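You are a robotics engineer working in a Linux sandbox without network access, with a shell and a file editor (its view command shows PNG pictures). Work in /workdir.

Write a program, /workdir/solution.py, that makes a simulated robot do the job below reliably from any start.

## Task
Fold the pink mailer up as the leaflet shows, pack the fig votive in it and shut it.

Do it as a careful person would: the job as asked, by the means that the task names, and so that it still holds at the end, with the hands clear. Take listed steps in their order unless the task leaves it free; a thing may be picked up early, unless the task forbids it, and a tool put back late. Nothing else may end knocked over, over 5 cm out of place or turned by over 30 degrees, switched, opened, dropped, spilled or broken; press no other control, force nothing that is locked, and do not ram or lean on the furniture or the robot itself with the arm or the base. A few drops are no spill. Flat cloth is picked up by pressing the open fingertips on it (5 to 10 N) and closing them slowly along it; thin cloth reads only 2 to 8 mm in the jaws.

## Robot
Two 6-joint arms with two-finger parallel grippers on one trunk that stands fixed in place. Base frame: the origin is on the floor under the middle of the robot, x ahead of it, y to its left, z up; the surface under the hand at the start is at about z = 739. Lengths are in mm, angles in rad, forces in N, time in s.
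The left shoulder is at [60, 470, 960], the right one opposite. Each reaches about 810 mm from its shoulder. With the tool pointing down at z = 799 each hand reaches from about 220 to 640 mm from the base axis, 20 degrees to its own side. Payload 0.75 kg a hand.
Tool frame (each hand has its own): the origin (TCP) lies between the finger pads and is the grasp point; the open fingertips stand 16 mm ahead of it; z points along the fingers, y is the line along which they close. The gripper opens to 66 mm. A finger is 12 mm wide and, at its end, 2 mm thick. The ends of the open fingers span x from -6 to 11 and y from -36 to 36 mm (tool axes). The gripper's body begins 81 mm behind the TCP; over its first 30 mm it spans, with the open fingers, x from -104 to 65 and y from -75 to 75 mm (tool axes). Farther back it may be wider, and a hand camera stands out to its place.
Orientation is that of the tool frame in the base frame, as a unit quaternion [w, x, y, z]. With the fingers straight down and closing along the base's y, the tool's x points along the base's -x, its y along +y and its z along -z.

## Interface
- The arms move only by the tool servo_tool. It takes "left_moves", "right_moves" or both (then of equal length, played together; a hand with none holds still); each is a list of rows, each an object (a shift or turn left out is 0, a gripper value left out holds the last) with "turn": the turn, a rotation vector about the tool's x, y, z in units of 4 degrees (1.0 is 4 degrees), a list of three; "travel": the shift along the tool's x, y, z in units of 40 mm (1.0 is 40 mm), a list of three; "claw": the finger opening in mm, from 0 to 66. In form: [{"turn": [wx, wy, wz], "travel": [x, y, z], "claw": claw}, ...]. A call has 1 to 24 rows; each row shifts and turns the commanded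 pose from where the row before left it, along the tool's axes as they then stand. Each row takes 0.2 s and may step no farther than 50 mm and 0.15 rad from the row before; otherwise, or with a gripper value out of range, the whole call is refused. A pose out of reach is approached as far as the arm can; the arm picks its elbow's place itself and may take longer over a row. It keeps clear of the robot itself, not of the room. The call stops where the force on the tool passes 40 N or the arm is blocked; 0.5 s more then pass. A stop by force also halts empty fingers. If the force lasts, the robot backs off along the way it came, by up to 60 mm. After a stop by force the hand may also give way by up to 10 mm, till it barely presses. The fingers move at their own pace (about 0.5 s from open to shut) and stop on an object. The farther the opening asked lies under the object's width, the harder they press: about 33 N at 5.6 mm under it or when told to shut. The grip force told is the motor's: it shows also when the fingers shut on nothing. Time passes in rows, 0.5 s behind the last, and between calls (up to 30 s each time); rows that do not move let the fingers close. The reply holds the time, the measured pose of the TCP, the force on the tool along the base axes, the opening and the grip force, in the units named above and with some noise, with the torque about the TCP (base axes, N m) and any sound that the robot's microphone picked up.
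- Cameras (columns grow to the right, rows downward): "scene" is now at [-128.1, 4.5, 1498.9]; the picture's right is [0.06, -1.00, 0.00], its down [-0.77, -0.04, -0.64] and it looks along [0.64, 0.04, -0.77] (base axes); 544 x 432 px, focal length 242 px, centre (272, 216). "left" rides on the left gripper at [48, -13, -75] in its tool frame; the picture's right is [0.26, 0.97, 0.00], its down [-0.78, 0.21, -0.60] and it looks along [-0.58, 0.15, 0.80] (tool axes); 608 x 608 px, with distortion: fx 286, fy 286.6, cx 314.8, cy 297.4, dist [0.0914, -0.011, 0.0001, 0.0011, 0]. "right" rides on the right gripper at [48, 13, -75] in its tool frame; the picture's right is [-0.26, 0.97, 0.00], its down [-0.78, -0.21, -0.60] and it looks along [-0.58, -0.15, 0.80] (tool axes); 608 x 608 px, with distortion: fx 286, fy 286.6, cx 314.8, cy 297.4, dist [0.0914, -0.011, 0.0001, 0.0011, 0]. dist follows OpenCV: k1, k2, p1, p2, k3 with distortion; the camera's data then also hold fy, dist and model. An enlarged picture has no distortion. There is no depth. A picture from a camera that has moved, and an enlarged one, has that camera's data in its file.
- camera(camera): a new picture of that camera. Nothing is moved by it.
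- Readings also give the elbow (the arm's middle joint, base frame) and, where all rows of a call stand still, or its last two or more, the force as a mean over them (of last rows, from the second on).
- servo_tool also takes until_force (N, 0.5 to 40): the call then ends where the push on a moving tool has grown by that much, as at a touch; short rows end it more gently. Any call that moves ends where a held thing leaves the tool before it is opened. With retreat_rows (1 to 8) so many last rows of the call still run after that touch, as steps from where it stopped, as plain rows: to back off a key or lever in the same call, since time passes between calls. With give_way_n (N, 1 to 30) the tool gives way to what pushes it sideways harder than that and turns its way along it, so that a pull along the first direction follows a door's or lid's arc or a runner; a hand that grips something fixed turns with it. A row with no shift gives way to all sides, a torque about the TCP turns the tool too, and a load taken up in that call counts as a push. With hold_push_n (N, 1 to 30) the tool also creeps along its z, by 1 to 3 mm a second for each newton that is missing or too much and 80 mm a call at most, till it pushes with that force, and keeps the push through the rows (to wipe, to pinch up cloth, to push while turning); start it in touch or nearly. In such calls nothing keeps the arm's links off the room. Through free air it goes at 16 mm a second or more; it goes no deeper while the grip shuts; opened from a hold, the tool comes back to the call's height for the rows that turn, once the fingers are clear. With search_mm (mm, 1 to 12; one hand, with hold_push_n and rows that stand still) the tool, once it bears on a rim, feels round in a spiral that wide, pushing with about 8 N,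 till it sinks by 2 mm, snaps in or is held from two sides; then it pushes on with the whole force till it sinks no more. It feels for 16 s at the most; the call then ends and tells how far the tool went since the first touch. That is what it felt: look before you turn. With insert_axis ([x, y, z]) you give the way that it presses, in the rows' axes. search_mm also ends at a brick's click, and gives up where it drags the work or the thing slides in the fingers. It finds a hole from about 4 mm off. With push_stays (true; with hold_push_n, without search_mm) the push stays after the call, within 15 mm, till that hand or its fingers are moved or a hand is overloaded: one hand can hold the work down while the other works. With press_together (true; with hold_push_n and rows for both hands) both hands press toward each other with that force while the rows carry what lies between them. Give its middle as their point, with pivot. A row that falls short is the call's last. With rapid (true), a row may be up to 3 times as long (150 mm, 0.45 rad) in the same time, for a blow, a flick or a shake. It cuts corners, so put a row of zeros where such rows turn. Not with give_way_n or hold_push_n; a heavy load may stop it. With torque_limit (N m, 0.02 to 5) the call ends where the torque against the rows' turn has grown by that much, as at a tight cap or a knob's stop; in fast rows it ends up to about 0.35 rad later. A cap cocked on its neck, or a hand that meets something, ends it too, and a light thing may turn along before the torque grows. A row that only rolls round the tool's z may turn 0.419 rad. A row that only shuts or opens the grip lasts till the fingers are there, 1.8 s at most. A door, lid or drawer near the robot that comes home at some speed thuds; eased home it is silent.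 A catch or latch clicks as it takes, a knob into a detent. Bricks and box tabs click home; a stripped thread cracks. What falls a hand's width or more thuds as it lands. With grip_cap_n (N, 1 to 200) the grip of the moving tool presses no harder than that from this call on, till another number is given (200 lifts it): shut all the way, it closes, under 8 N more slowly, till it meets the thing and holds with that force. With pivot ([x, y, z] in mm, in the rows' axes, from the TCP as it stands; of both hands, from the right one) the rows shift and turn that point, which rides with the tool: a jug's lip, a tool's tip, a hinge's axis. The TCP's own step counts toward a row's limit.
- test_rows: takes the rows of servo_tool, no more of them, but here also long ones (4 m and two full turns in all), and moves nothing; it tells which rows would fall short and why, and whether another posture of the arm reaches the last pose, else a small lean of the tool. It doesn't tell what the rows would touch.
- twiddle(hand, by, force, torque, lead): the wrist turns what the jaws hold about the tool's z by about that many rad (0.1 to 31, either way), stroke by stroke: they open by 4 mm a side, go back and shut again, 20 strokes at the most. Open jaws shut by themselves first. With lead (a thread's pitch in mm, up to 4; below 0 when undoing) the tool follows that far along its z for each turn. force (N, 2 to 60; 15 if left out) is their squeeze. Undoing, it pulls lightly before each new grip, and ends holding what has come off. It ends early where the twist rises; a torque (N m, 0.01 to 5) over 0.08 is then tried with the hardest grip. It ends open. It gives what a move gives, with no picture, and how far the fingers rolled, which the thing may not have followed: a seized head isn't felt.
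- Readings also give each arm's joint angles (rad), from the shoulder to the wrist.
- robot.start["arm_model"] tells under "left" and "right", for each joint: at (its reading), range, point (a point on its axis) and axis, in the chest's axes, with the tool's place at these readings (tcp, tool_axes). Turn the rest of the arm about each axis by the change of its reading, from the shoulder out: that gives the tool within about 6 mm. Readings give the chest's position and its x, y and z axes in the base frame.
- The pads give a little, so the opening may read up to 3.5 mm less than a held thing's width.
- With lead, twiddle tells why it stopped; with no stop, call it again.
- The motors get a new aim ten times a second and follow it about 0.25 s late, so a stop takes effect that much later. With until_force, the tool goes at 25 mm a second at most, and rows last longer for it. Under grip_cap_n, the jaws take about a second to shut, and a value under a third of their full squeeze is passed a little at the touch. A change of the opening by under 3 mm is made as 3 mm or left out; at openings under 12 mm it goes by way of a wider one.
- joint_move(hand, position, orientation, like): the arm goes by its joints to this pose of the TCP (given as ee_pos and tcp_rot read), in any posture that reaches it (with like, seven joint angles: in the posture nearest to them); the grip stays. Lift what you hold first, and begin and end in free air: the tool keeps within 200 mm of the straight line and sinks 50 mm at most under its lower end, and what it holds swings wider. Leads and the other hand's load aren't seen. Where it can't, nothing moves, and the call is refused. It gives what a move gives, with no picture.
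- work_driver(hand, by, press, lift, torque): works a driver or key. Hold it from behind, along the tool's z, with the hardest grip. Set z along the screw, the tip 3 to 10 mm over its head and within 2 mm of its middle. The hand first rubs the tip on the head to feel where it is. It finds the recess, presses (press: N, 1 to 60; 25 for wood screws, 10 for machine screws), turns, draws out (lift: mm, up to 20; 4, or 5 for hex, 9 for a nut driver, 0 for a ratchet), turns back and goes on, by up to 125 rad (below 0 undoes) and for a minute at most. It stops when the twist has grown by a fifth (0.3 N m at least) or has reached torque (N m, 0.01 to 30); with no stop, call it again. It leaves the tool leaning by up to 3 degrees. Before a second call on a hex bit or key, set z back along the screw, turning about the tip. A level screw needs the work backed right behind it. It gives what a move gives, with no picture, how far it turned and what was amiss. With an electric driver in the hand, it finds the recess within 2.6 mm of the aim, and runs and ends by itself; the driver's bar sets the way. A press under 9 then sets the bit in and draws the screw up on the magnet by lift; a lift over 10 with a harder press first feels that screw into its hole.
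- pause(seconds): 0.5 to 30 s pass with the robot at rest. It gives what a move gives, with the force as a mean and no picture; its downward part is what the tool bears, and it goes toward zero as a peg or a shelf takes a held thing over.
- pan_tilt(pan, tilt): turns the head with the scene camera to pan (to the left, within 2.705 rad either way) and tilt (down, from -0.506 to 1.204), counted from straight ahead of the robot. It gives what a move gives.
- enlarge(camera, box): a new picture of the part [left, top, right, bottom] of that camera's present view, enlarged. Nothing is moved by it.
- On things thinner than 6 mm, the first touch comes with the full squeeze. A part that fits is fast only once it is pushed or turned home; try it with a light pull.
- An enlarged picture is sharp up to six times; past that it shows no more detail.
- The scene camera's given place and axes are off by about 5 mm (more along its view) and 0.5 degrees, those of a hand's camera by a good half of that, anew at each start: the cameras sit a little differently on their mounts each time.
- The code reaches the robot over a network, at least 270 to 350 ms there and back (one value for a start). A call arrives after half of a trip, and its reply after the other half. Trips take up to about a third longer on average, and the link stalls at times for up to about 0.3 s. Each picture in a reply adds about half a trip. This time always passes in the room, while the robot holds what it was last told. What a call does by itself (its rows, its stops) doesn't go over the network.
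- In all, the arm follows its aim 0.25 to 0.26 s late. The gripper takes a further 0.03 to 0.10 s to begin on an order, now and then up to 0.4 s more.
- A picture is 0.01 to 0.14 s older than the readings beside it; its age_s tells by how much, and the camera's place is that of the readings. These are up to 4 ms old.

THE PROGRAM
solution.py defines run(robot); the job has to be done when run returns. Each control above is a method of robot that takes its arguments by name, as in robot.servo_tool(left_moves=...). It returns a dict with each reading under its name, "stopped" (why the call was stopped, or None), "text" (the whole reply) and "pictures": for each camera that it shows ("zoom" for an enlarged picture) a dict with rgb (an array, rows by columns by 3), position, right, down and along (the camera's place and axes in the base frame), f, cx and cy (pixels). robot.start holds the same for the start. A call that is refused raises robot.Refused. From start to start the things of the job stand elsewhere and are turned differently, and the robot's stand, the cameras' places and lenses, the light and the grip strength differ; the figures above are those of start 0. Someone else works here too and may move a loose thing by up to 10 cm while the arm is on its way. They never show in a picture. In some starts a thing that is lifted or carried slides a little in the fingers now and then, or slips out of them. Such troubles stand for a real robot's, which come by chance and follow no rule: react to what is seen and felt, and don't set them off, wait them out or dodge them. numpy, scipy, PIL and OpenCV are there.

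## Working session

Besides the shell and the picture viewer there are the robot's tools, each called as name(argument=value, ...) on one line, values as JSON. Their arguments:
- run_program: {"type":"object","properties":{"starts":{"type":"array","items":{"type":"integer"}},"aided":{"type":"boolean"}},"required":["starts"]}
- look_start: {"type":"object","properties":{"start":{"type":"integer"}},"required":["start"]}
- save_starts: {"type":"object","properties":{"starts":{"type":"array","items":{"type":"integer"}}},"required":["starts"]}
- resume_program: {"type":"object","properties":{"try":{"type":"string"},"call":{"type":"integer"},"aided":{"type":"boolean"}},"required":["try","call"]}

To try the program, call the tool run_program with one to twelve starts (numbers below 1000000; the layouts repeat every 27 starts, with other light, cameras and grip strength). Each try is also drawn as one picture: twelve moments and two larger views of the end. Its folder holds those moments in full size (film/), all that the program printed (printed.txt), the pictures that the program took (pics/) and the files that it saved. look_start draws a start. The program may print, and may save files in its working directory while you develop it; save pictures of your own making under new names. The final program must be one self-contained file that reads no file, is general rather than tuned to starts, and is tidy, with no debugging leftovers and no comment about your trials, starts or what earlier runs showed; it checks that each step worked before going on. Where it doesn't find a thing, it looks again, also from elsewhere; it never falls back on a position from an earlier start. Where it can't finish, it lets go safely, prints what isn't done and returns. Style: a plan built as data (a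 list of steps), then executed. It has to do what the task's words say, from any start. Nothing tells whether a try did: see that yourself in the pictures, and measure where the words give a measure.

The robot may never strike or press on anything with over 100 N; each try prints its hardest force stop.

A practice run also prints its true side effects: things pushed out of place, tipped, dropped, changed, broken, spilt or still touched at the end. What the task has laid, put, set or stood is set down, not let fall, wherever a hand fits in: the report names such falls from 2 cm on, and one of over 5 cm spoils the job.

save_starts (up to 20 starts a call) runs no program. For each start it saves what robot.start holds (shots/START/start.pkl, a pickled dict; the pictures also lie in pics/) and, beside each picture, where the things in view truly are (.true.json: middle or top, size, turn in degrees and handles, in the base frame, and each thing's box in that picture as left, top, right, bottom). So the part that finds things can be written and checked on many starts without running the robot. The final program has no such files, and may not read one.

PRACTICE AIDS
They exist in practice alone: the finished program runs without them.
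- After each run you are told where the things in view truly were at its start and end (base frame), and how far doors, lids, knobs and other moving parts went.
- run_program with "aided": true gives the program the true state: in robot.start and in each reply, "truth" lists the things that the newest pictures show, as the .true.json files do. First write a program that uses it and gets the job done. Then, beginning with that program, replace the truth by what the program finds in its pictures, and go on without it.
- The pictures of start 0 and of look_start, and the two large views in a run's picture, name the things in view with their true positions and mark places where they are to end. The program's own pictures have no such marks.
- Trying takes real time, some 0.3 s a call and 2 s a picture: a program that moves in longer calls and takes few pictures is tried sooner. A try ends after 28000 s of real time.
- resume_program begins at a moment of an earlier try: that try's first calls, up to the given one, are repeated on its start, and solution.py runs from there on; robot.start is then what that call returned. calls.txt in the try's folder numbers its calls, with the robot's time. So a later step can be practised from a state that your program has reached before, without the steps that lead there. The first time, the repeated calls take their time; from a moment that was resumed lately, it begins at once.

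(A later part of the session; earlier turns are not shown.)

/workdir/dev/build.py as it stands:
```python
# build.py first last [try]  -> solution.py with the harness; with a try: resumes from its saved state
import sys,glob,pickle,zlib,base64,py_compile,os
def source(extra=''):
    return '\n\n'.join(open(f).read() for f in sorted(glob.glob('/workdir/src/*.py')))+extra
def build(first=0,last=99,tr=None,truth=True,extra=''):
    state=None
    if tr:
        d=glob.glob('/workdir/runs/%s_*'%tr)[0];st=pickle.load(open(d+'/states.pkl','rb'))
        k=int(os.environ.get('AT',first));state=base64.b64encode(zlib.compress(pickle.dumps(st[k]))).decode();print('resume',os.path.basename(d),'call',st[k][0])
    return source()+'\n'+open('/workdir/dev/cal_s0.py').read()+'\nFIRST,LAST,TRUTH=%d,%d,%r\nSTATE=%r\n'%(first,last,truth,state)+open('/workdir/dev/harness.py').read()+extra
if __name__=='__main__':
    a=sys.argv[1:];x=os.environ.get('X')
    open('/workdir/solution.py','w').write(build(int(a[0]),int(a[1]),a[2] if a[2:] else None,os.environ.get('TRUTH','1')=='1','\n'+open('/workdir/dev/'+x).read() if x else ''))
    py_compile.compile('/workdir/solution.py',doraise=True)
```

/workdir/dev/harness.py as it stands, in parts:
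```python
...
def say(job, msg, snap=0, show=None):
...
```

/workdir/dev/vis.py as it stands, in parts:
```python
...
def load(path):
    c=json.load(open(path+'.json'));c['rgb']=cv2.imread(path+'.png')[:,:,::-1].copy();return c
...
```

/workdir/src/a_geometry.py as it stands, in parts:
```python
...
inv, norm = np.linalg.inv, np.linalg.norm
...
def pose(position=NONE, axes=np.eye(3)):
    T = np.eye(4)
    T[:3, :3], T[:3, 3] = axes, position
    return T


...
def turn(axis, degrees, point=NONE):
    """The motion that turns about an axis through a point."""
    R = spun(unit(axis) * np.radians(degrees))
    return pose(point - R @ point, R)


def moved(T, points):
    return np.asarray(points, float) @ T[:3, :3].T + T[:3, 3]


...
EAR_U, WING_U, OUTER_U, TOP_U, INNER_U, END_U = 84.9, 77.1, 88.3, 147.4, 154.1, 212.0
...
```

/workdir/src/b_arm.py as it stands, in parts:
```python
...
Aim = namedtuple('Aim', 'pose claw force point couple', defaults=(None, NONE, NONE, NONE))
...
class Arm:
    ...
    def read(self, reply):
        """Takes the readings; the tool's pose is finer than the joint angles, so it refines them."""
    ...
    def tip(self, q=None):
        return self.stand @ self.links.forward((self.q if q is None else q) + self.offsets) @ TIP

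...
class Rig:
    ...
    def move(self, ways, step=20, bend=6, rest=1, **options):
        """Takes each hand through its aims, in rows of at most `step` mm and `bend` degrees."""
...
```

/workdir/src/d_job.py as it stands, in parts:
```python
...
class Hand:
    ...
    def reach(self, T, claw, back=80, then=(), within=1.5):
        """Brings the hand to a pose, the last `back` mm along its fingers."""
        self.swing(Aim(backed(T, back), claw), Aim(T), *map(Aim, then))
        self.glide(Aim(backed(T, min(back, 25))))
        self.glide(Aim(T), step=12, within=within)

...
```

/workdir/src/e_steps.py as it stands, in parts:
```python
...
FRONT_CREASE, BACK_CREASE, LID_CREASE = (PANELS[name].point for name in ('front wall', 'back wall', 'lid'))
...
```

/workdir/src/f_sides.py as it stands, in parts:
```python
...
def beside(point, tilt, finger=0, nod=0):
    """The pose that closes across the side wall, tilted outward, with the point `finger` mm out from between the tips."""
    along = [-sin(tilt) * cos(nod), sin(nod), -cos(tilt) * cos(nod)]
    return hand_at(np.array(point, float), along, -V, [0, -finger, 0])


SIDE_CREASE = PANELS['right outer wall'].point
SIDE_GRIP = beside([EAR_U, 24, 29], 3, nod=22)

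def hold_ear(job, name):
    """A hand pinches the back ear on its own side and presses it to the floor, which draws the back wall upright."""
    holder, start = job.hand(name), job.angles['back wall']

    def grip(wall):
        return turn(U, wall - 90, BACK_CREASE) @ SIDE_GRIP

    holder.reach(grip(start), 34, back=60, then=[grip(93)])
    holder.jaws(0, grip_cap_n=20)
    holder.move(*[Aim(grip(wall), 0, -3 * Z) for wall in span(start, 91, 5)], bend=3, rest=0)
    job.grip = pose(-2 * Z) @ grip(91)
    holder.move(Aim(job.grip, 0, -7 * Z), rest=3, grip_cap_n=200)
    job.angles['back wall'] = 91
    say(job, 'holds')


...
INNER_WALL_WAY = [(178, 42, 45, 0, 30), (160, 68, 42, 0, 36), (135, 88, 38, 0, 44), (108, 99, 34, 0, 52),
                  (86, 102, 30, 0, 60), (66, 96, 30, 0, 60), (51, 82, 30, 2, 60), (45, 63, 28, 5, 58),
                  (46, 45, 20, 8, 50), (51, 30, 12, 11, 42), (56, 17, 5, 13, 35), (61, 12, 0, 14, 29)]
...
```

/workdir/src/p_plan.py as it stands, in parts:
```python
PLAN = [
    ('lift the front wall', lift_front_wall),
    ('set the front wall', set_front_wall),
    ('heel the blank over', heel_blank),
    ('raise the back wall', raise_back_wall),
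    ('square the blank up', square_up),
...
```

```bash
cd /workdir; ls runs | tail -3; grep -n "INNER_WALL_WAY = " -A3 src/f_sides.py; grep -n "INNER_WALL_WAY = " -A3 runs/042_start0/solution.py; grep -n "def lock_inner_wall" -A16 runs/042_start0/solution.py | cut -c1-150
```

```text
046_start0
047_start0
048_start0
112:INNER_WALL_WAY = [(178, 42, 45, 0, 30), (160, 68, 42, 0, 36), (135, 88, 38, 0, 44), (108, 99, 34, 0, 52),
113-                  (86, 102, 30, 0, 60), (66, 96, 30, 0, 60), (51, 82, 30, 2, 60), (45, 63, 28, 5, 58),
114-                  (46, 45, 20, 8, 50), (51, 30, 12, 11, 42), (56, 17, 5, 13, 35), (61, 12, 0, 14, 29)]
115-
746:INNER_WALL_WAY = [(178, 42, 45, 30), (160, 68, 42, 36), (135, 88, 38, 44), (108, 99, 34, 52), (85, 102, 30, 60),
747-                  (65, 96, 30, 60), (50, 82, 30, 60), (44, 63, 28, 58), (46, 46, 20, 50), (53, 33, 12, 40), (64, 26, 5, 28)]
748-
749-
750:def lock_inner_wall(job, side, v=-12):
751-    """One finger folds the inner wall over the ears while the other backs the outer wall; a squeeze clicks it home."""
752-    hand = job.hand(side)
753-    aims = [Aim(beside([u, v, z], tilt, -gap / 2), gap) for u, z, tilt, gap in INNER_WALL_WAY]
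754-    hand.reach(pose(20 * U) @ aims[0].pose, aims[0].claw, back=40, then=[aim.pose for aim in aims], within=3)
755-    for i, aim in enumerate(aims):
756-        hand.move(aim, step=8, bend=4)
757-        say(job, '  push', snap=i in (4, 7, 9))
758-    hand.move(Aim(beside([EAR_U, v, 24], 0), 14), step=3)
759-    say(job, 'near')
760-    hand.jaws(0, rows=5, grip_cap_n=200)
761-    say(job, 'squeezed', snap=1)
762-    hand.jaws(30)
763-    say(job, 'open')
764-    hand.leave(70)
765-    job.angles.update({f'{side} {panel}': 90 for panel in ('outer wall', 'wall top', 'inner wall')})
766-    job.look(f'{side} inner wall')
```

View /workdir/runs/048_start0/film.png

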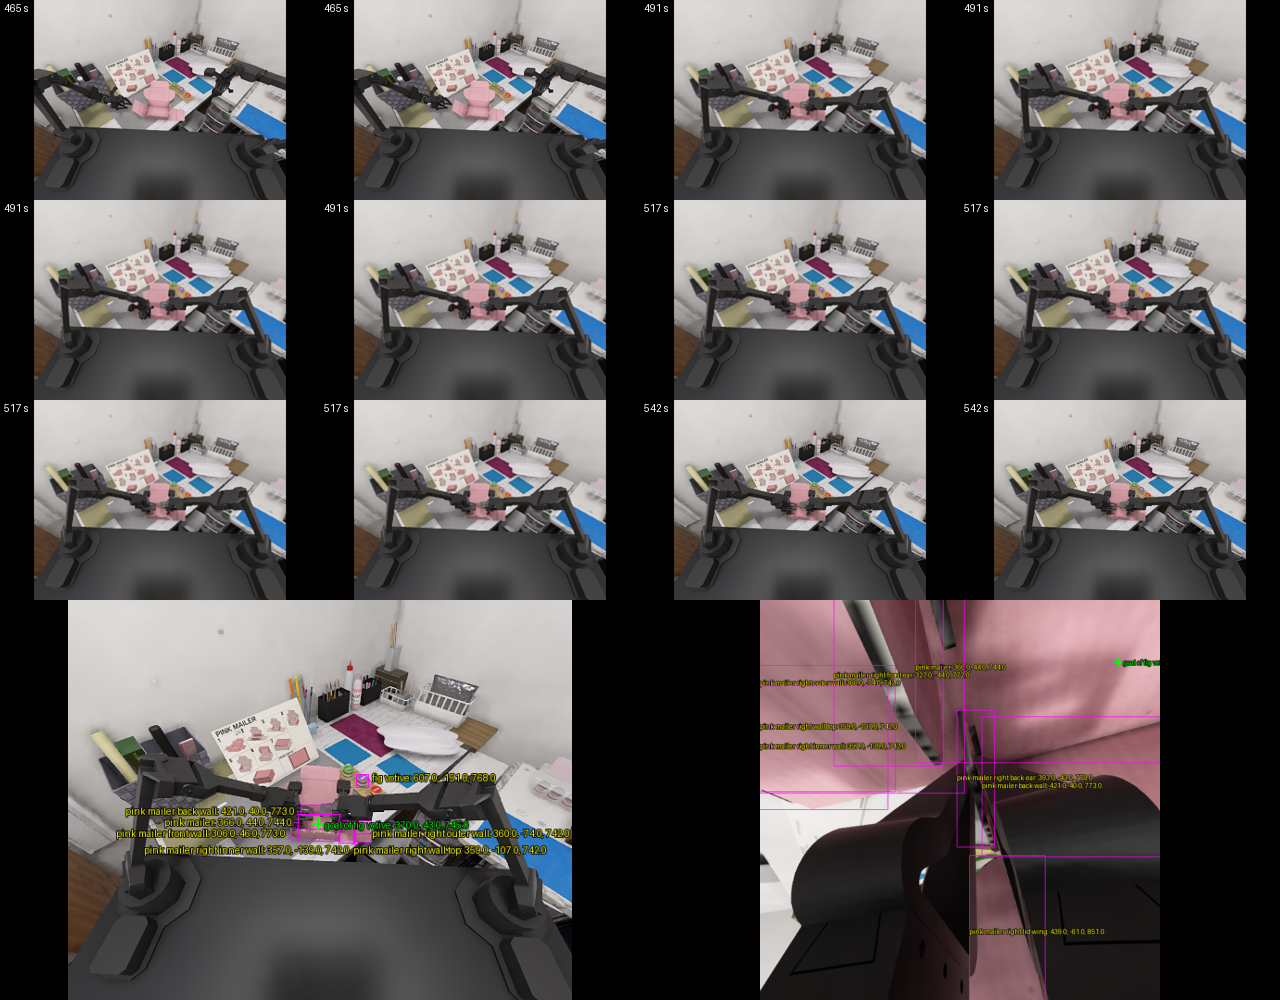

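```bash
cd /workdir; cat > dev/x5.py <<'E'
def over(job,side='left',v=-8):
    hand=job.hand(side);r=job.rig.robot
    aims=[Aim(beside([u,v,z],tilt,-gap/2,nod),gap) for u,z,tilt,nod,gap in INNER_WALL_WAY]
    hand.reach(pose(20*U)@aims[0].pose,aims[0].claw,back=40,then=[aim.pose for aim in aims],within=3)
    hand.move(*aims[:4],step=8,bend=4);say(job,'a')
    for i,a in enumerate(aims[4:10]):
        hand.move(a,step=8,bend=4);say(job,'w%d'%(i+4))
        if i in (2,4): r.camera(camera='left')
PLAN[17:]=[('over',over)]
E
X=x5.py python dev/build.py 17 17 047
```

```text
resume 047_start0 call 218
```

resume_program(try="047_start0", call=218, aided=true)

```text
start 0: the program ran to its end; ended at 520 s after 13 calls; force stops 0; side effects: vt mailer right back ear is still touched; vt mailer left inner is still touched; picture: runs/049_start0/film.png
truly, at the start (base frame, mm): pink mailer middle [392.0, 53.0, 742.0], turned -45.0 degrees; fig votive middle [608.0, -151.0, 768.0], turned 139.0 degrees; pink mailer inside top [395.0, 56.0, 744.0], turned -45.0 degrees; pink mailer left back ear middle [375.0, 191.0, 743.0], turned to -0.0 degrees (shut 90.0, open 0.0); pink mailer left lid wing middle [444.0, 244.0, 743.0], turned to 0.0 degrees (shut 90.0, open 0.0); pink mailer left outer wall middle [309.0, 137.0, 742.0], turned to -0.0 degrees (shut 90.0, open 0.0); pink mailer left wall top middle [286.0, 160.0, 742.0], turned to -0.0 degrees (shut 90.0, open 0.0); pink mailer back wall middle [453.0, 114.0, 743.0], turned to 0.2 degrees (shut 90.0, open 0.0); pink mailer left inner wall middle [263.0, 183.0, 742.0], turned to -0.0 degrees (shut 90.0, open 0.0); grey silicone mat middle [482.0, 125.0, 741.0], turned -135.0 degrees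; pink mailer lid middle [513.0, 174.0, 743.0], turned to 0.1 degrees (shut 90.0, open 0.0); pink mailer right front ear middle [410.0, -84.0, 742.0], turned to 0.0 degrees (shut 90.0, open 0.0); pink mailer front wall middle [332.0, -7.0, 742.0], turned to 0.0 degrees (shut 90.0, open 0.0); pink mailer left front ear middle [255.0, 71.0, 742.0], turned to 0.0 degrees (shut 90.0, open 0.0); pink mailer tuck flap middle [570.0, 231.0, 744.0], turned to -0.0 degrees (shut 90.0, open 0.0); pink mailer right outer wall middle [476.0, -30.0, 742.0], turned to -0.0 degrees (shut 90.0, open 0.0)
truly, at the end (base frame, mm): pink mailer middle [365.0, 45.0, 742.0], turned -93.0 degrees; fig votive middle [607.0, -151.0, 768.0], turned 139.0 degrees; pink mailer inside top [369.0, 45.0, 744.0], turned -93.0 degrees; pink mailer left inner wall middle [368.0, 106.0, 784.0], turned to 68.6 degrees (shut 90.0, open 0.0); pink mailer right back ear middle [392.0, -41.0, 770.0], turned to 89.6 degrees (shut 90.0, open 0.0); pink mailer left outer wall middle [369.0, 133.0, 773.0], turned to 90.2 degrees (shut 90.0, open 0.0); pink mailer left wall top middle [369.0, 130.0, 803.0], turned to 66.4 degrees (shut 90.0, open 0.0); pink mailer left front ear middle [335.0, 131.0, 773.0], turned to 91.1 degrees (shut 90.0, open 0.0); pink mailer left back ear middle [400.0, 127.0, 770.0], turned to 92.2 degrees (shut 90.0, open 0.0); pink mailer right outer wall middle [360.0, -73.0, 742.0], turned to 1.1 degrees (shut 90.0, open 0.0); pink mailer right front ear middle [327.0, -42.0, 772.0], turned to 81.8 degrees (shut 90.0, open 0.0); pink mailer right wall top middle [358.0, -106.0, 743.0], turned to 0.2 degrees (shut 90.0, open 0.0); pink mailer front wall middle [306.0, 48.0, 772.0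], turned to 84.5 degrees (shut 90.0, open 0.0); pink mailer back wall middle [421.0, 42.0, 772.0], turned to 91.5 degrees (shut 90.0, open 0.0); pink mailer right lid wing middle [439.0, -58.0, 852.0], turned to 0.2 degrees (shut 90.0, open 0.0); pink mailer right inner wall middle [357.0, -138.0, 743.0], turned to -0.0 degrees (shut 90.0, open 0.0)
truly, parts that move: pink mailer left back ear turns from 90 (shut) to 0 (open) degrees: -0 at the start, -0 to 92.3 on the way, 92.2 at the end; pink mailer left lid wing turns from 90 (shut) to 0 (open) degrees: 0 at the start, -1.5 to 0 on the way, -1.5 at the end; pink mailer left outer wall turns from 90 (shut) to 0 (open) degrees: -0 at the start, -0 to 90.5 on the way, 90.2 at the end; pink mailer left wall top turns from 90 (shut) to 0 (open) degrees: -0 at the start, -0 to 66.4 on the way, 66.4 at the end; pink mailer back wall turns from 90 (shut) to 0 (open) degrees: 0.2 at the start, 0.2 to 92.4 on the way, 91.5 at the end; pink mailer left inner wall turns from 90 (shut) to 0 (open) degrees: -0 at the start, -0 to 68.6 on the way, 68.6 at the end; pink mailer lid turns from 90 (shut) to 0 (open) degrees: 0.1 at the start, -26.3 to 0.1 on the way, -26.3 at the end; pink mailer right front ear turns from 90 (shut) to 0 (open) degrees: 0 at the start, 0 to 81.8 on the way, 81.8 at the end
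== 17 over (call 218, t=498)
a box -1,-1,4 1/2 b=92 Lfe=87 Lbe=92 Llidw=-2 Lo=76 Lt=3 Li=3 Rfe=82 Rbe=90 Ro=2 |l -130,-8,85 e0,0,0 r0,0,0 F-2,0,-5 g52 |r 84,24,24 e4,0,-3 r0,-1,0 F2,0,12 g2 
w4 box -1,-1,4 1/2 Lfe=89 Lo=89 |l -113,-9,87 e-1,-1,0 r0,0,0 F-5,-4,2 g60 |r 84,24,24 e4,0,-3 r0,-1,0 F1,-1,11 g2 
w5 box -1,-1,4 1/2 Lfe=91 Lo=90 Lt=24 Li=12 |l -94,-9,80 e-2,-1,-1 r0,0,0 F-7,-5,2 g60 |r 84,24,24 e4,0,-3 r0,-1,0 F2,-1,12 g2 
w6 box -1,-1,3 1/2 Lt=54 |l -79,-8,68 e-2,0,1 r0,0,0 F-6,-4,3 g60 |r 84,24,24 e4,0,-3 r0,-1,0 F1,1,12 g2 
w7 box 0,-1,0 0/0 f=84 Lt=66 Li=24 Ro=1 |l -71,-6,51 e-1,2,2 r0,0,0 F-2,1,6 g57 |r 84,24,24 e4,0,-3 r0,-1,1 F1,2,11 g2 
w8 box 0,-1,0 0/0 Li=49 |l -68,-7,39 e2,1,3 r0,-1,0 F-4,-4,5 g50 |r 84,24,24 e4,0,-2 r0,-1,1 F-2,2,12 g2 
w9 box 0,-1,0 0/0 Li=69 |l -70,-7,29 e2,1,3 r0,-1,0 F-1,-1,5 g43 |r 84,24,24 e4,0,-2 r0,-1,1 F-2,2,13 g2
```

```bash
cd /workdir; python - <<'E'
p='src/f_sides.py';s=open(p).read()
s=s.replace("SIDE_GRIP = beside([EAR_U, 24, 29], 3, nod=22)","SIDE_GRIP = beside([EAR_U, 31, 29], 3, nod=22)")
s=s.replace("""    job.grip = pose(-2 * Z) @ grip(91)
    holder.move(Aim(job.grip, 0, -7 * Z), rest=3, grip_cap_n=200)
    job.angles['back wall'] = 91
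""","""    holder.move(Aim(grip(92), 0, -6 * Z), rest=3, grip_cap_n=200)
    say(job, 'down')
    job.grip = turn(U, -4, BACK_CREASE) @ holder.tip()
    holder.move(Aim(job.grip, 0, -4 * Z, moved(inv(job.grip), BACK_CREASE + EAR_U * U)), bend=2)
    job.angles['back wall'] = 88
""")
open(p,'w').write(s)
E
python dev/dry2.py 15 22 0 | cut -c1-400 | head;python dev/build.py 15 22 047
```

```text
start 0 [392.  53.] 195 calls 394 s
    17 lock the left inner wall: l dummy/leaflet 6; l rail/left inner wall 5
    21 lock the right inner wall: r rail/right inner wall 5; Lrail/Rrail 14
resume 047_start0 call 207
```

resume_program(try="047_start0", call=207, aided=true)

```text
start 0: the program ran to its end; ended at 607 s after 69 calls; force stops 0; side effects: none; picture: runs/050_start0/film.png
truly, at the start (base frame, mm): pink mailer middle [392.0, 53.0, 742.0], turned -45.0 degrees; fig votive middle [608.0, -151.0, 768.0], turned 139.0 degrees; pink mailer inside top [395.0, 56.0, 744.0], turned -45.0 degrees; pink mailer left back ear middle [375.0, 191.0, 743.0], turned to -0.0 degrees (shut 90.0, open 0.0); pink mailer left lid wing middle [444.0, 244.0, 743.0], turned to 0.0 degrees (shut 90.0, open 0.0); pink mailer left outer wall middle [309.0, 137.0, 742.0], turned to -0.0 degrees (shut 90.0, open 0.0); pink mailer left wall top middle [286.0, 160.0, 742.0], turned to -0.0 degrees (shut 90.0, open 0.0); pink mailer back wall middle [453.0, 114.0, 743.0], turned to 0.2 degrees (shut 90.0, open 0.0); pink mailer left inner wall middle [263.0, 183.0, 742.0], turned to -0.0 degrees (shut 90.0, open 0.0); grey silicone mat middle [482.0, 125.0, 741.0], turned -135.0 degrees; pink mailer lid middle [513.0, 174.0, 743.0], turned to 0.1 degrees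 (shut 90.0, open 0.0); pink mailer right front ear middle [410.0, -84.0, 742.0], turned to 0.0 degrees (shut 90.0, open 0.0); pink mailer front wall middle [332.0, -7.0, 742.0], turned to 0.0 degrees (shut 90.0, open 0.0); pink mailer left front ear middle [255.0, 71.0, 742.0], turned to 0.0 degrees (shut 90.0, open 0.0); pink mailer tuck flap middle [570.0, 231.0, 744.0], turned to -0.0 degrees (shut 90.0, open 0.0); pink mailer right outer wall middle [476.0, -30.0, 742.0], turned to -0.0 degrees (shut 90.0, open 0.0)
truly, at the end (base frame, mm): pink mailer middle [368.0, 45.0, 742.0], turned -92.0 degrees; fig votive middle [607.0, -152.0, 768.0], turned 139.0 degrees; pink mailer inside top [372.0, 45.0, 744.0], turned -92.0 degrees; pink mailer right wall top middle [364.0, -40.0, 802.0], turned to 81.6 degrees (shut 90.0, open 0.0); pink mailer right front ear middle [332.0, -39.0, 771.0], turned to 89.5 degrees (shut 90.0, open 0.0); pink mailer right inner wall middle [365.0, -36.0, 773.0], turned to 97.6 degrees (shut 90.0, open 0.0); pink mailer right outer wall middle [364.0, -44.0, 772.0], turned to 89.6 degrees (shut 90.0, open 0.0); pink mailer right back ear middle [397.0, -41.0, 771.0], turned to 89.5 degrees (shut 90.0, open 0.0); pink mailer right lid wing middle [447.0, -57.0, 851.0], turned to 0.2 degrees (shut 90.0, open 0.0); pink mailer front wall middle [311.0, 47.0, 771.0], turned to 89.0 degrees (shut 90.0, open 0.0); pink mailer lid middle [450.0, 42.0, 850.0], turned to -26.1 degrees (shut 90.0, open 0.0); pink mailer back wall middle [425.0, 43.0, 772.0], turned to 88.9 degrees (shut 90.0, open 0.0); pink mailer left wall top middle [371.0, 130.0, 802.0], turned to 82.6 degrees (shut 90.0, open 0.0); pink mailer left inner wall middle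 [371.0, 126.0, 773.0], turned to 96.6 degrees (shut 90.0, open 0.0); pink mailer left front ear middle [339.0, 131.0, 771.0], turned to 89.5 degrees (shut 90.0, open 0.0); pink mailer tuck flap middle [487.0, 40.0, 922.0], turned to -0.2 degrees (shut 90.0, open 0.0)
truly, parts that move: pink mailer left back ear turns from 90 (shut) to 0 (open) degrees: -0 at the start, -0 to 92.2 on the way, 89.5 at the end; pink mailer left lid wing turns from 90 (shut) to 0 (open) degrees: 0 at the start, -1.5 to 0 on the way, -1.4 at the end; pink mailer left outer wall turns from 90 (shut) to 0 (open) degrees: -0 at the start, -0 to 90.5 on the way, 89.6 at the end; pink mailer left wall top turns from 90 (shut) to 0 (open) degrees: -0 at the start, -0 to 98.1 on the way, 82.6 at the end; pink mailer back wall turns from 90 (shut) to 0 (open) degrees: 0.2 at the start, 0.2 to 92.3 on the way, 88.9 at the end; pink mailer left inner wall turns from 90 (shut) to 0 (open) degrees: -0 at the start, -0 to 109.4 on the way, 96.6 at the end; pink mailer lid turns from 90 (shut) to 0 (open) degrees: 0.1 at the start, -26.5 to 0.1 on the way, -26.1 at the end; pink mailer right front ear turns from 90 (shut) to 0 (open) degrees: 0 at the start, 0 to 90.1 on the way, 89.5 at the end
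holds box 5,0,0 0/0 b=88 |l -45,-57,31 e0,0,-1 r0,0,0 F-1,-1,9 g2 |r 88,34,31 e1,-1,0 r0,0,0 F9,-5,6 g2 
== 16 let go with the left hand (call 216, t=494)
look box 4,1,3 0/2 f=85 b=88 lid=-26 Lfe=88 Lbe=92 Rfe=82 Rbe=90 Ro=2 
== 17 lock the left inner wall (call 220, t=500)
over box 1,0,0 1/0 f=86 Lfe=90 Lo=90 Lt=98 Li=60 |l -74,-7,14 e1,1,2 r0,0,0 F-5,-3,4 g30 |r 84,34,31 e1,0,0 r0,0,0 F2,-1,6 g2 
squeezed box 2,1,0 1/0 Lbe=90 Lt=71 Li=109 |l -83,-7,15 e2,1,3 r0,0,0 F7,5,-3 g8 |r 84,35,31 e1,1,0 r0,0,0 F3,-1,8 g2 
slid box 2,0,0 1/0 Lt=74 Li=106 |l -83,-7,14 e2,1,7 r0,-1,0 F-4,-4,17 g9 |r 84,35,31 e1,1,0 r0,0,0 F1,-1,8 g2 
squeezed box 3,1,0 1/0 f=85 Lt=78 Li=102 Rbe=91 |l -82,-8,15 e3,0,3 r0,-1,0 F8,4,1 g8 |r 85,36,30 e2,2,-1 r0,0,0 F2,0,7 g2 
   [233 heard click, click]
slid box 3,2,0 1/0 f=87 Lt=80 Li=100 |l -82,-8,13 e3,0,6 r0,-1,0 F3,0,15 g9 |r 85,36,30 e2,2,-1 r0,0,0 F1,0,8 g2 
open box 2,1,2 1/1 Li=99 |l -87,-9,11 e-2,-1,1 r0,0,1 F2,2,-3 g26 |r 85,36,30 e2,2,-1 r0,0,0 F2,-1,8 g2 
look box 2,1,2 1/1 b=89 Lfe=90 Lbe=90 Llidw=-1 Lo=90 Lt=80 Li=99 Rfe=82 Rbe=91 Ro=2 
== 18 let go with the right hand (call 236, t=533)
look box 0,0,0 0/0 f=88 b=89 lid=-26 Lfe=90 Lbe=90 Llidw=-1 Lo=90 Lt=80 Li=99 Rfe=82 Rbe=80 
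== 19 hold the left wall (call 240, t=539)
holds box 1,0,2 0/1 |l -84,32,28 e1,1,-1 r0,0,0 F-5,-3,9 g8 
== 20 raise the right outer wall (call 247, t=549)
under box -1,-1,14 0/8 Lt=82 |l -89,32,30 e-1,1,1 r0,0,0 F3,3,-3 g8 |r 177,-26,33 e1,-1,-2 r0,0,0 F4,-5,5 g66 
up box -1,-3,3 -1/2 Rfe=89 Ro=86 Rt=7 Ri=6 |l -86,30,28 e-1,-1,-1 r0,1,0 F-4,-1,8 g8 |r 52,-24,120 e2,1,1 r0,0,0 F9,-6,1 g66 
look box 0,-2,3 0/2 f=88 b=88 lid=-26 Lfe=90 Lbe=90 Llidw=-1 Lo=90 Lt=83 Li=98 Ro=41 Rt=1 Ri=1 
== 21 lock the right inner wall (call 260, t=576)
over box -1,0,0 0/0 Rbe=89 Ro=89 Rt=98 Ri=59 |l -85,32,28 e0,-1,-1 r0,1,0 F-1,-1,9 g8 |r 74,-7,17 e-1,1,5 r0,1,0 F8,-4,3 g29 
squeezed box -1,0,0 0/0 Rt=73 Ri=107 |l -86,33,28 e-1,0,-1 r0,1,0 F-1,-2,11 g8 |r 83,-7,18 e-2,1,6 r0,1,0 F-6,3,-3 g8 
   [269 heard click, click]
slid box -1,0,0 0/0 Rt=81 Ri=100 |l -86,33,28 e-1,0,-1 r0,1,0 F0,1,9 g8 |r 83,-7,12 e-2,1,5 r0,1,0 F-6,2,12 g9 
open box -1,1,1 0/0 Ri=98 |l -85,33,28 e0,0,-1 r0,1,0 F-1,-1,9 g8 |r 87,-7,11 e2,1,1 r0,0,-1 F-3,1,-5 g26 
look box -1,1,1 0/1 b=89 Lfe=90 Lbe=90 Llidw=-1 Lo=90 Lt=83 Li=98 Rfe=90 Rbe=90 Ro=90 Rt=82 Ri=98 
== 22 let go with the left hand (call 272, t=600)
look box 0,0,0 0/0 f=89 b=89 lid=-26 Lfe=90 Lt=83 Li=97 Rfe=90 Rbe=90 Ro=90 Rt=82 Ri=98
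```

```bash
cd /workdir; ls pics | head -50; ls runs/00[2-8]*/pics | head -60
```

```text
a.png
b.png
grid0.png
grid1.png
grid2.png
runs/002_start1/pics:
000_left.json
000_left.png
000_right.json
000_right.png
000_scene.json
000_scene.png

runs/004_start0/pics:
000_left.json
000_left.png
000_right.json
000_right.png
000_scene.json
000_scene.png
003_scene.json
003_scene.png
004_zoom.json
004_zoom.png
005_zoom.json
005_zoom.png
007_left.json
007_left.png
008_zoom.json
008_zoom.png
011_left.json
011_left.png

runs/005_start0/pics:
000_left.json
000_left.png
000_right.json
000_right.png
000_scene.json
000_scene.png
017_left.json
017_left.png
018_zoom.json
018_zoom.png
021_left.json
021_left.png
022_zoom.json
022_zoom.png
029_right.json
029_right.png
030_zoom.json
030_zoom.png
033_right.json
033_right.png
034_zoom.json
034_zoom.png
038_right.json
038_right.png
039_zoom.json
039_zoom.png
042_right.json
042_right.png
043_zoom.json
043_zoom.png
048_right.json
```

View /workdir/runs/004_start0/pics/005_zoom.png

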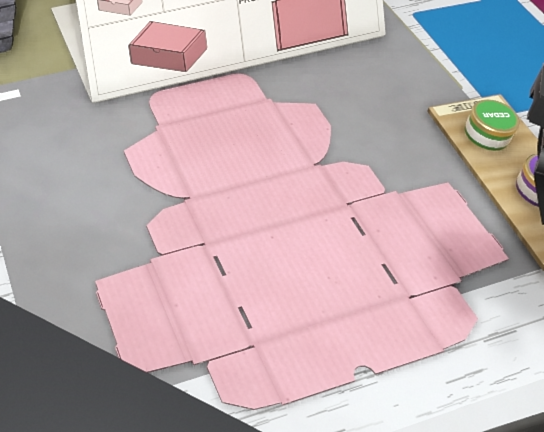

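View /workdir/runs/050_start0/film.png

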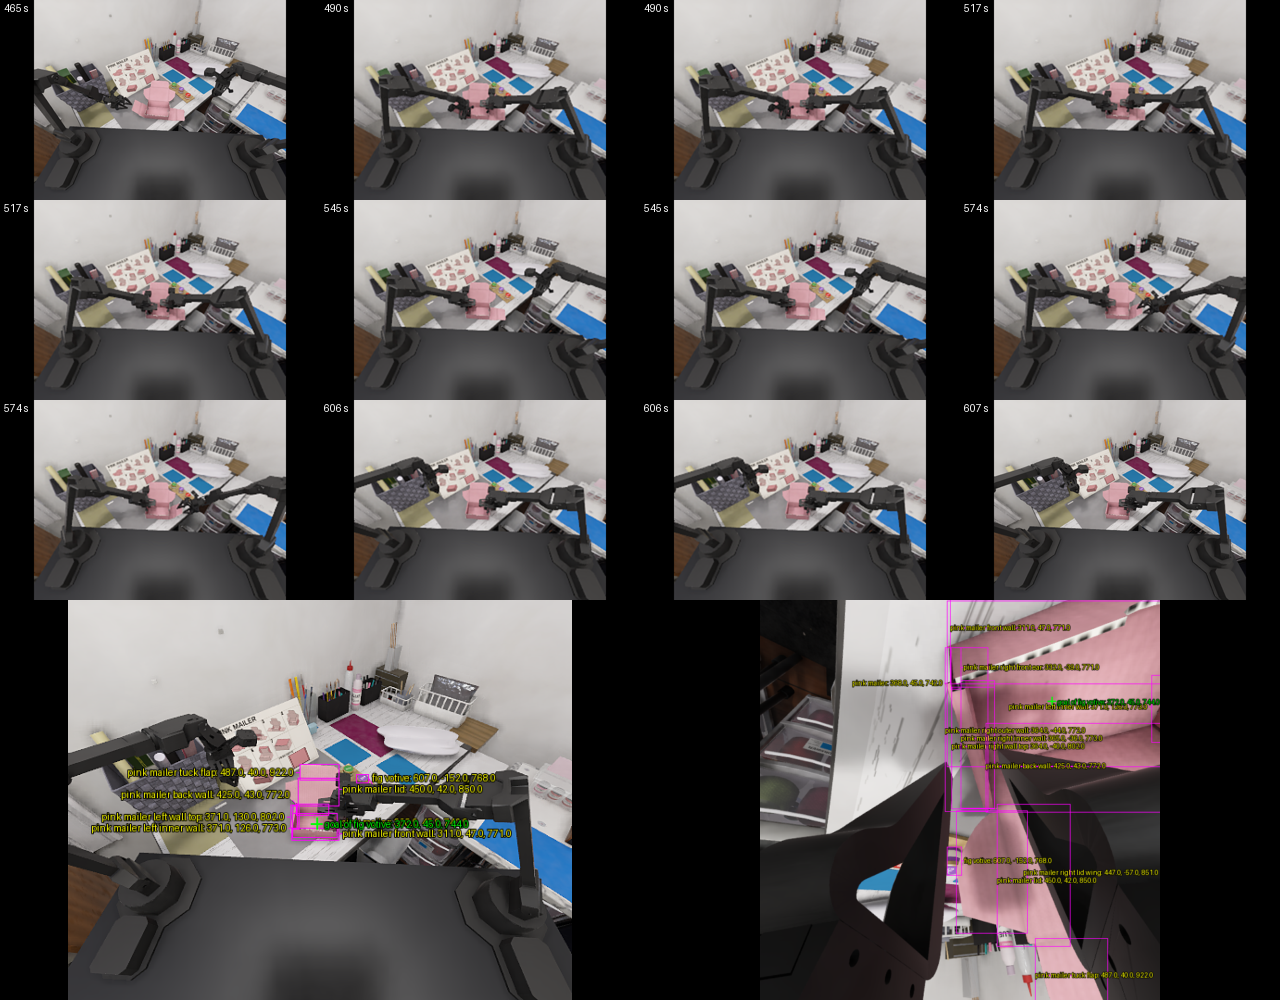

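View /workdir/runs/004_start0/pics/004_zoom.png

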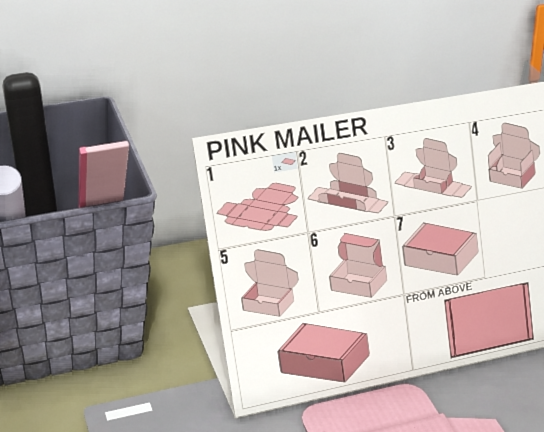

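```bash
cd /workdir; python - <<'E'
import json,numpy as np
seen=set()
for n in range(27):
    T={}
    for c in('scene','left','right'):
        for t in json.load(open(f'shots/{n}/pics/000_{c}.true.json'))['things']: T[t['name']]=t
    m=T['pink mailer']['centre'];s=''
    for k in T:
        if 'votive' in k or 'board' in k: s+=' %s %s'%(k.split()[0],np.round(T[k]['centre']).astype(int).tolist())
    f=T.get('fig votive')
    print(n,np.round(m[:2]).astype(int),s,'dist',None if not f else round(np.hypot(f['centre'][0]-60,f['centre'][1]+470)))
print(T['fig votive'])
E
```

```text
0 [392  53]  fig [608, -151, 768] dist 634
1 [392 124]  fig [633, -73, 768] dist 697
2 [322 124]  fig [546, -90, 768] dist 617
3 [392 124]  fig [584, -134, 767] rose [505, -172, 767] dist 622
4 [392  53]  fig [611, -205, 767] dist 611
5 [357  88]  fig [599, -143, 767] dist 630
6 [322 124]  fig [544, -112, 767] dist 602
7 [357 159]  fig [577, -18, 768] dist 687
8 [428  88]  fig [648, -89, 768] dist 701
9 [357  88]  fig [577, -89, 768] dist 642
10 [392  53]  fig [612, -125, 768] dist 651
11 [357 159]  fig [577, -18, 768] dist 687
12 [428  88]  fig [648, -89, 768] dist 701
13 [357  88]  fig [577, -89, 768] cedar [524, -156, 767] dist 642
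14 [392  53]  fig [612, -124, 768] cedar [559, -192, 767] dist 651
15 [428  88]  fig [648, -89, 768] cedar [595, -156, 767] votive [647, -95, 746] dist 701
16 [357  88]  fig [577, -89, 768] cedar [524, -156, 767] dist 642
17 [392  53]  fig [612, -125, 768] dist 651
18 [392  53]  fig [612, -125, 768] dist 651
19 [392  53]  fig [612, -124, 768] cedar [559, -192, 767] dist 651
20 [392  53]  fig [612, -125, 768] cedar [559, -192, 767] dist 651
21 [392  53]  fig [612, -125, 768] dist 651
22 [392  53]  fig [612, -124, 768] dist 651
23 [392  53]  fig [612, -125, 768] dist 651
24 [392  53]  fig [612, -125, 768] dist 651
25 [392  53]  fig [612, -124, 768] dist 651
26 [392  53]  fig [612, -125, 768] dist 651
{'name': 'fig votive', 'centre': [612.0, -125.0, 768.0], 'size': [52.0, 52.0, 35.0], 'yaw': -37.0, 'tilt': 0, 'foot_top_z': [750.0, 785.0]}
```

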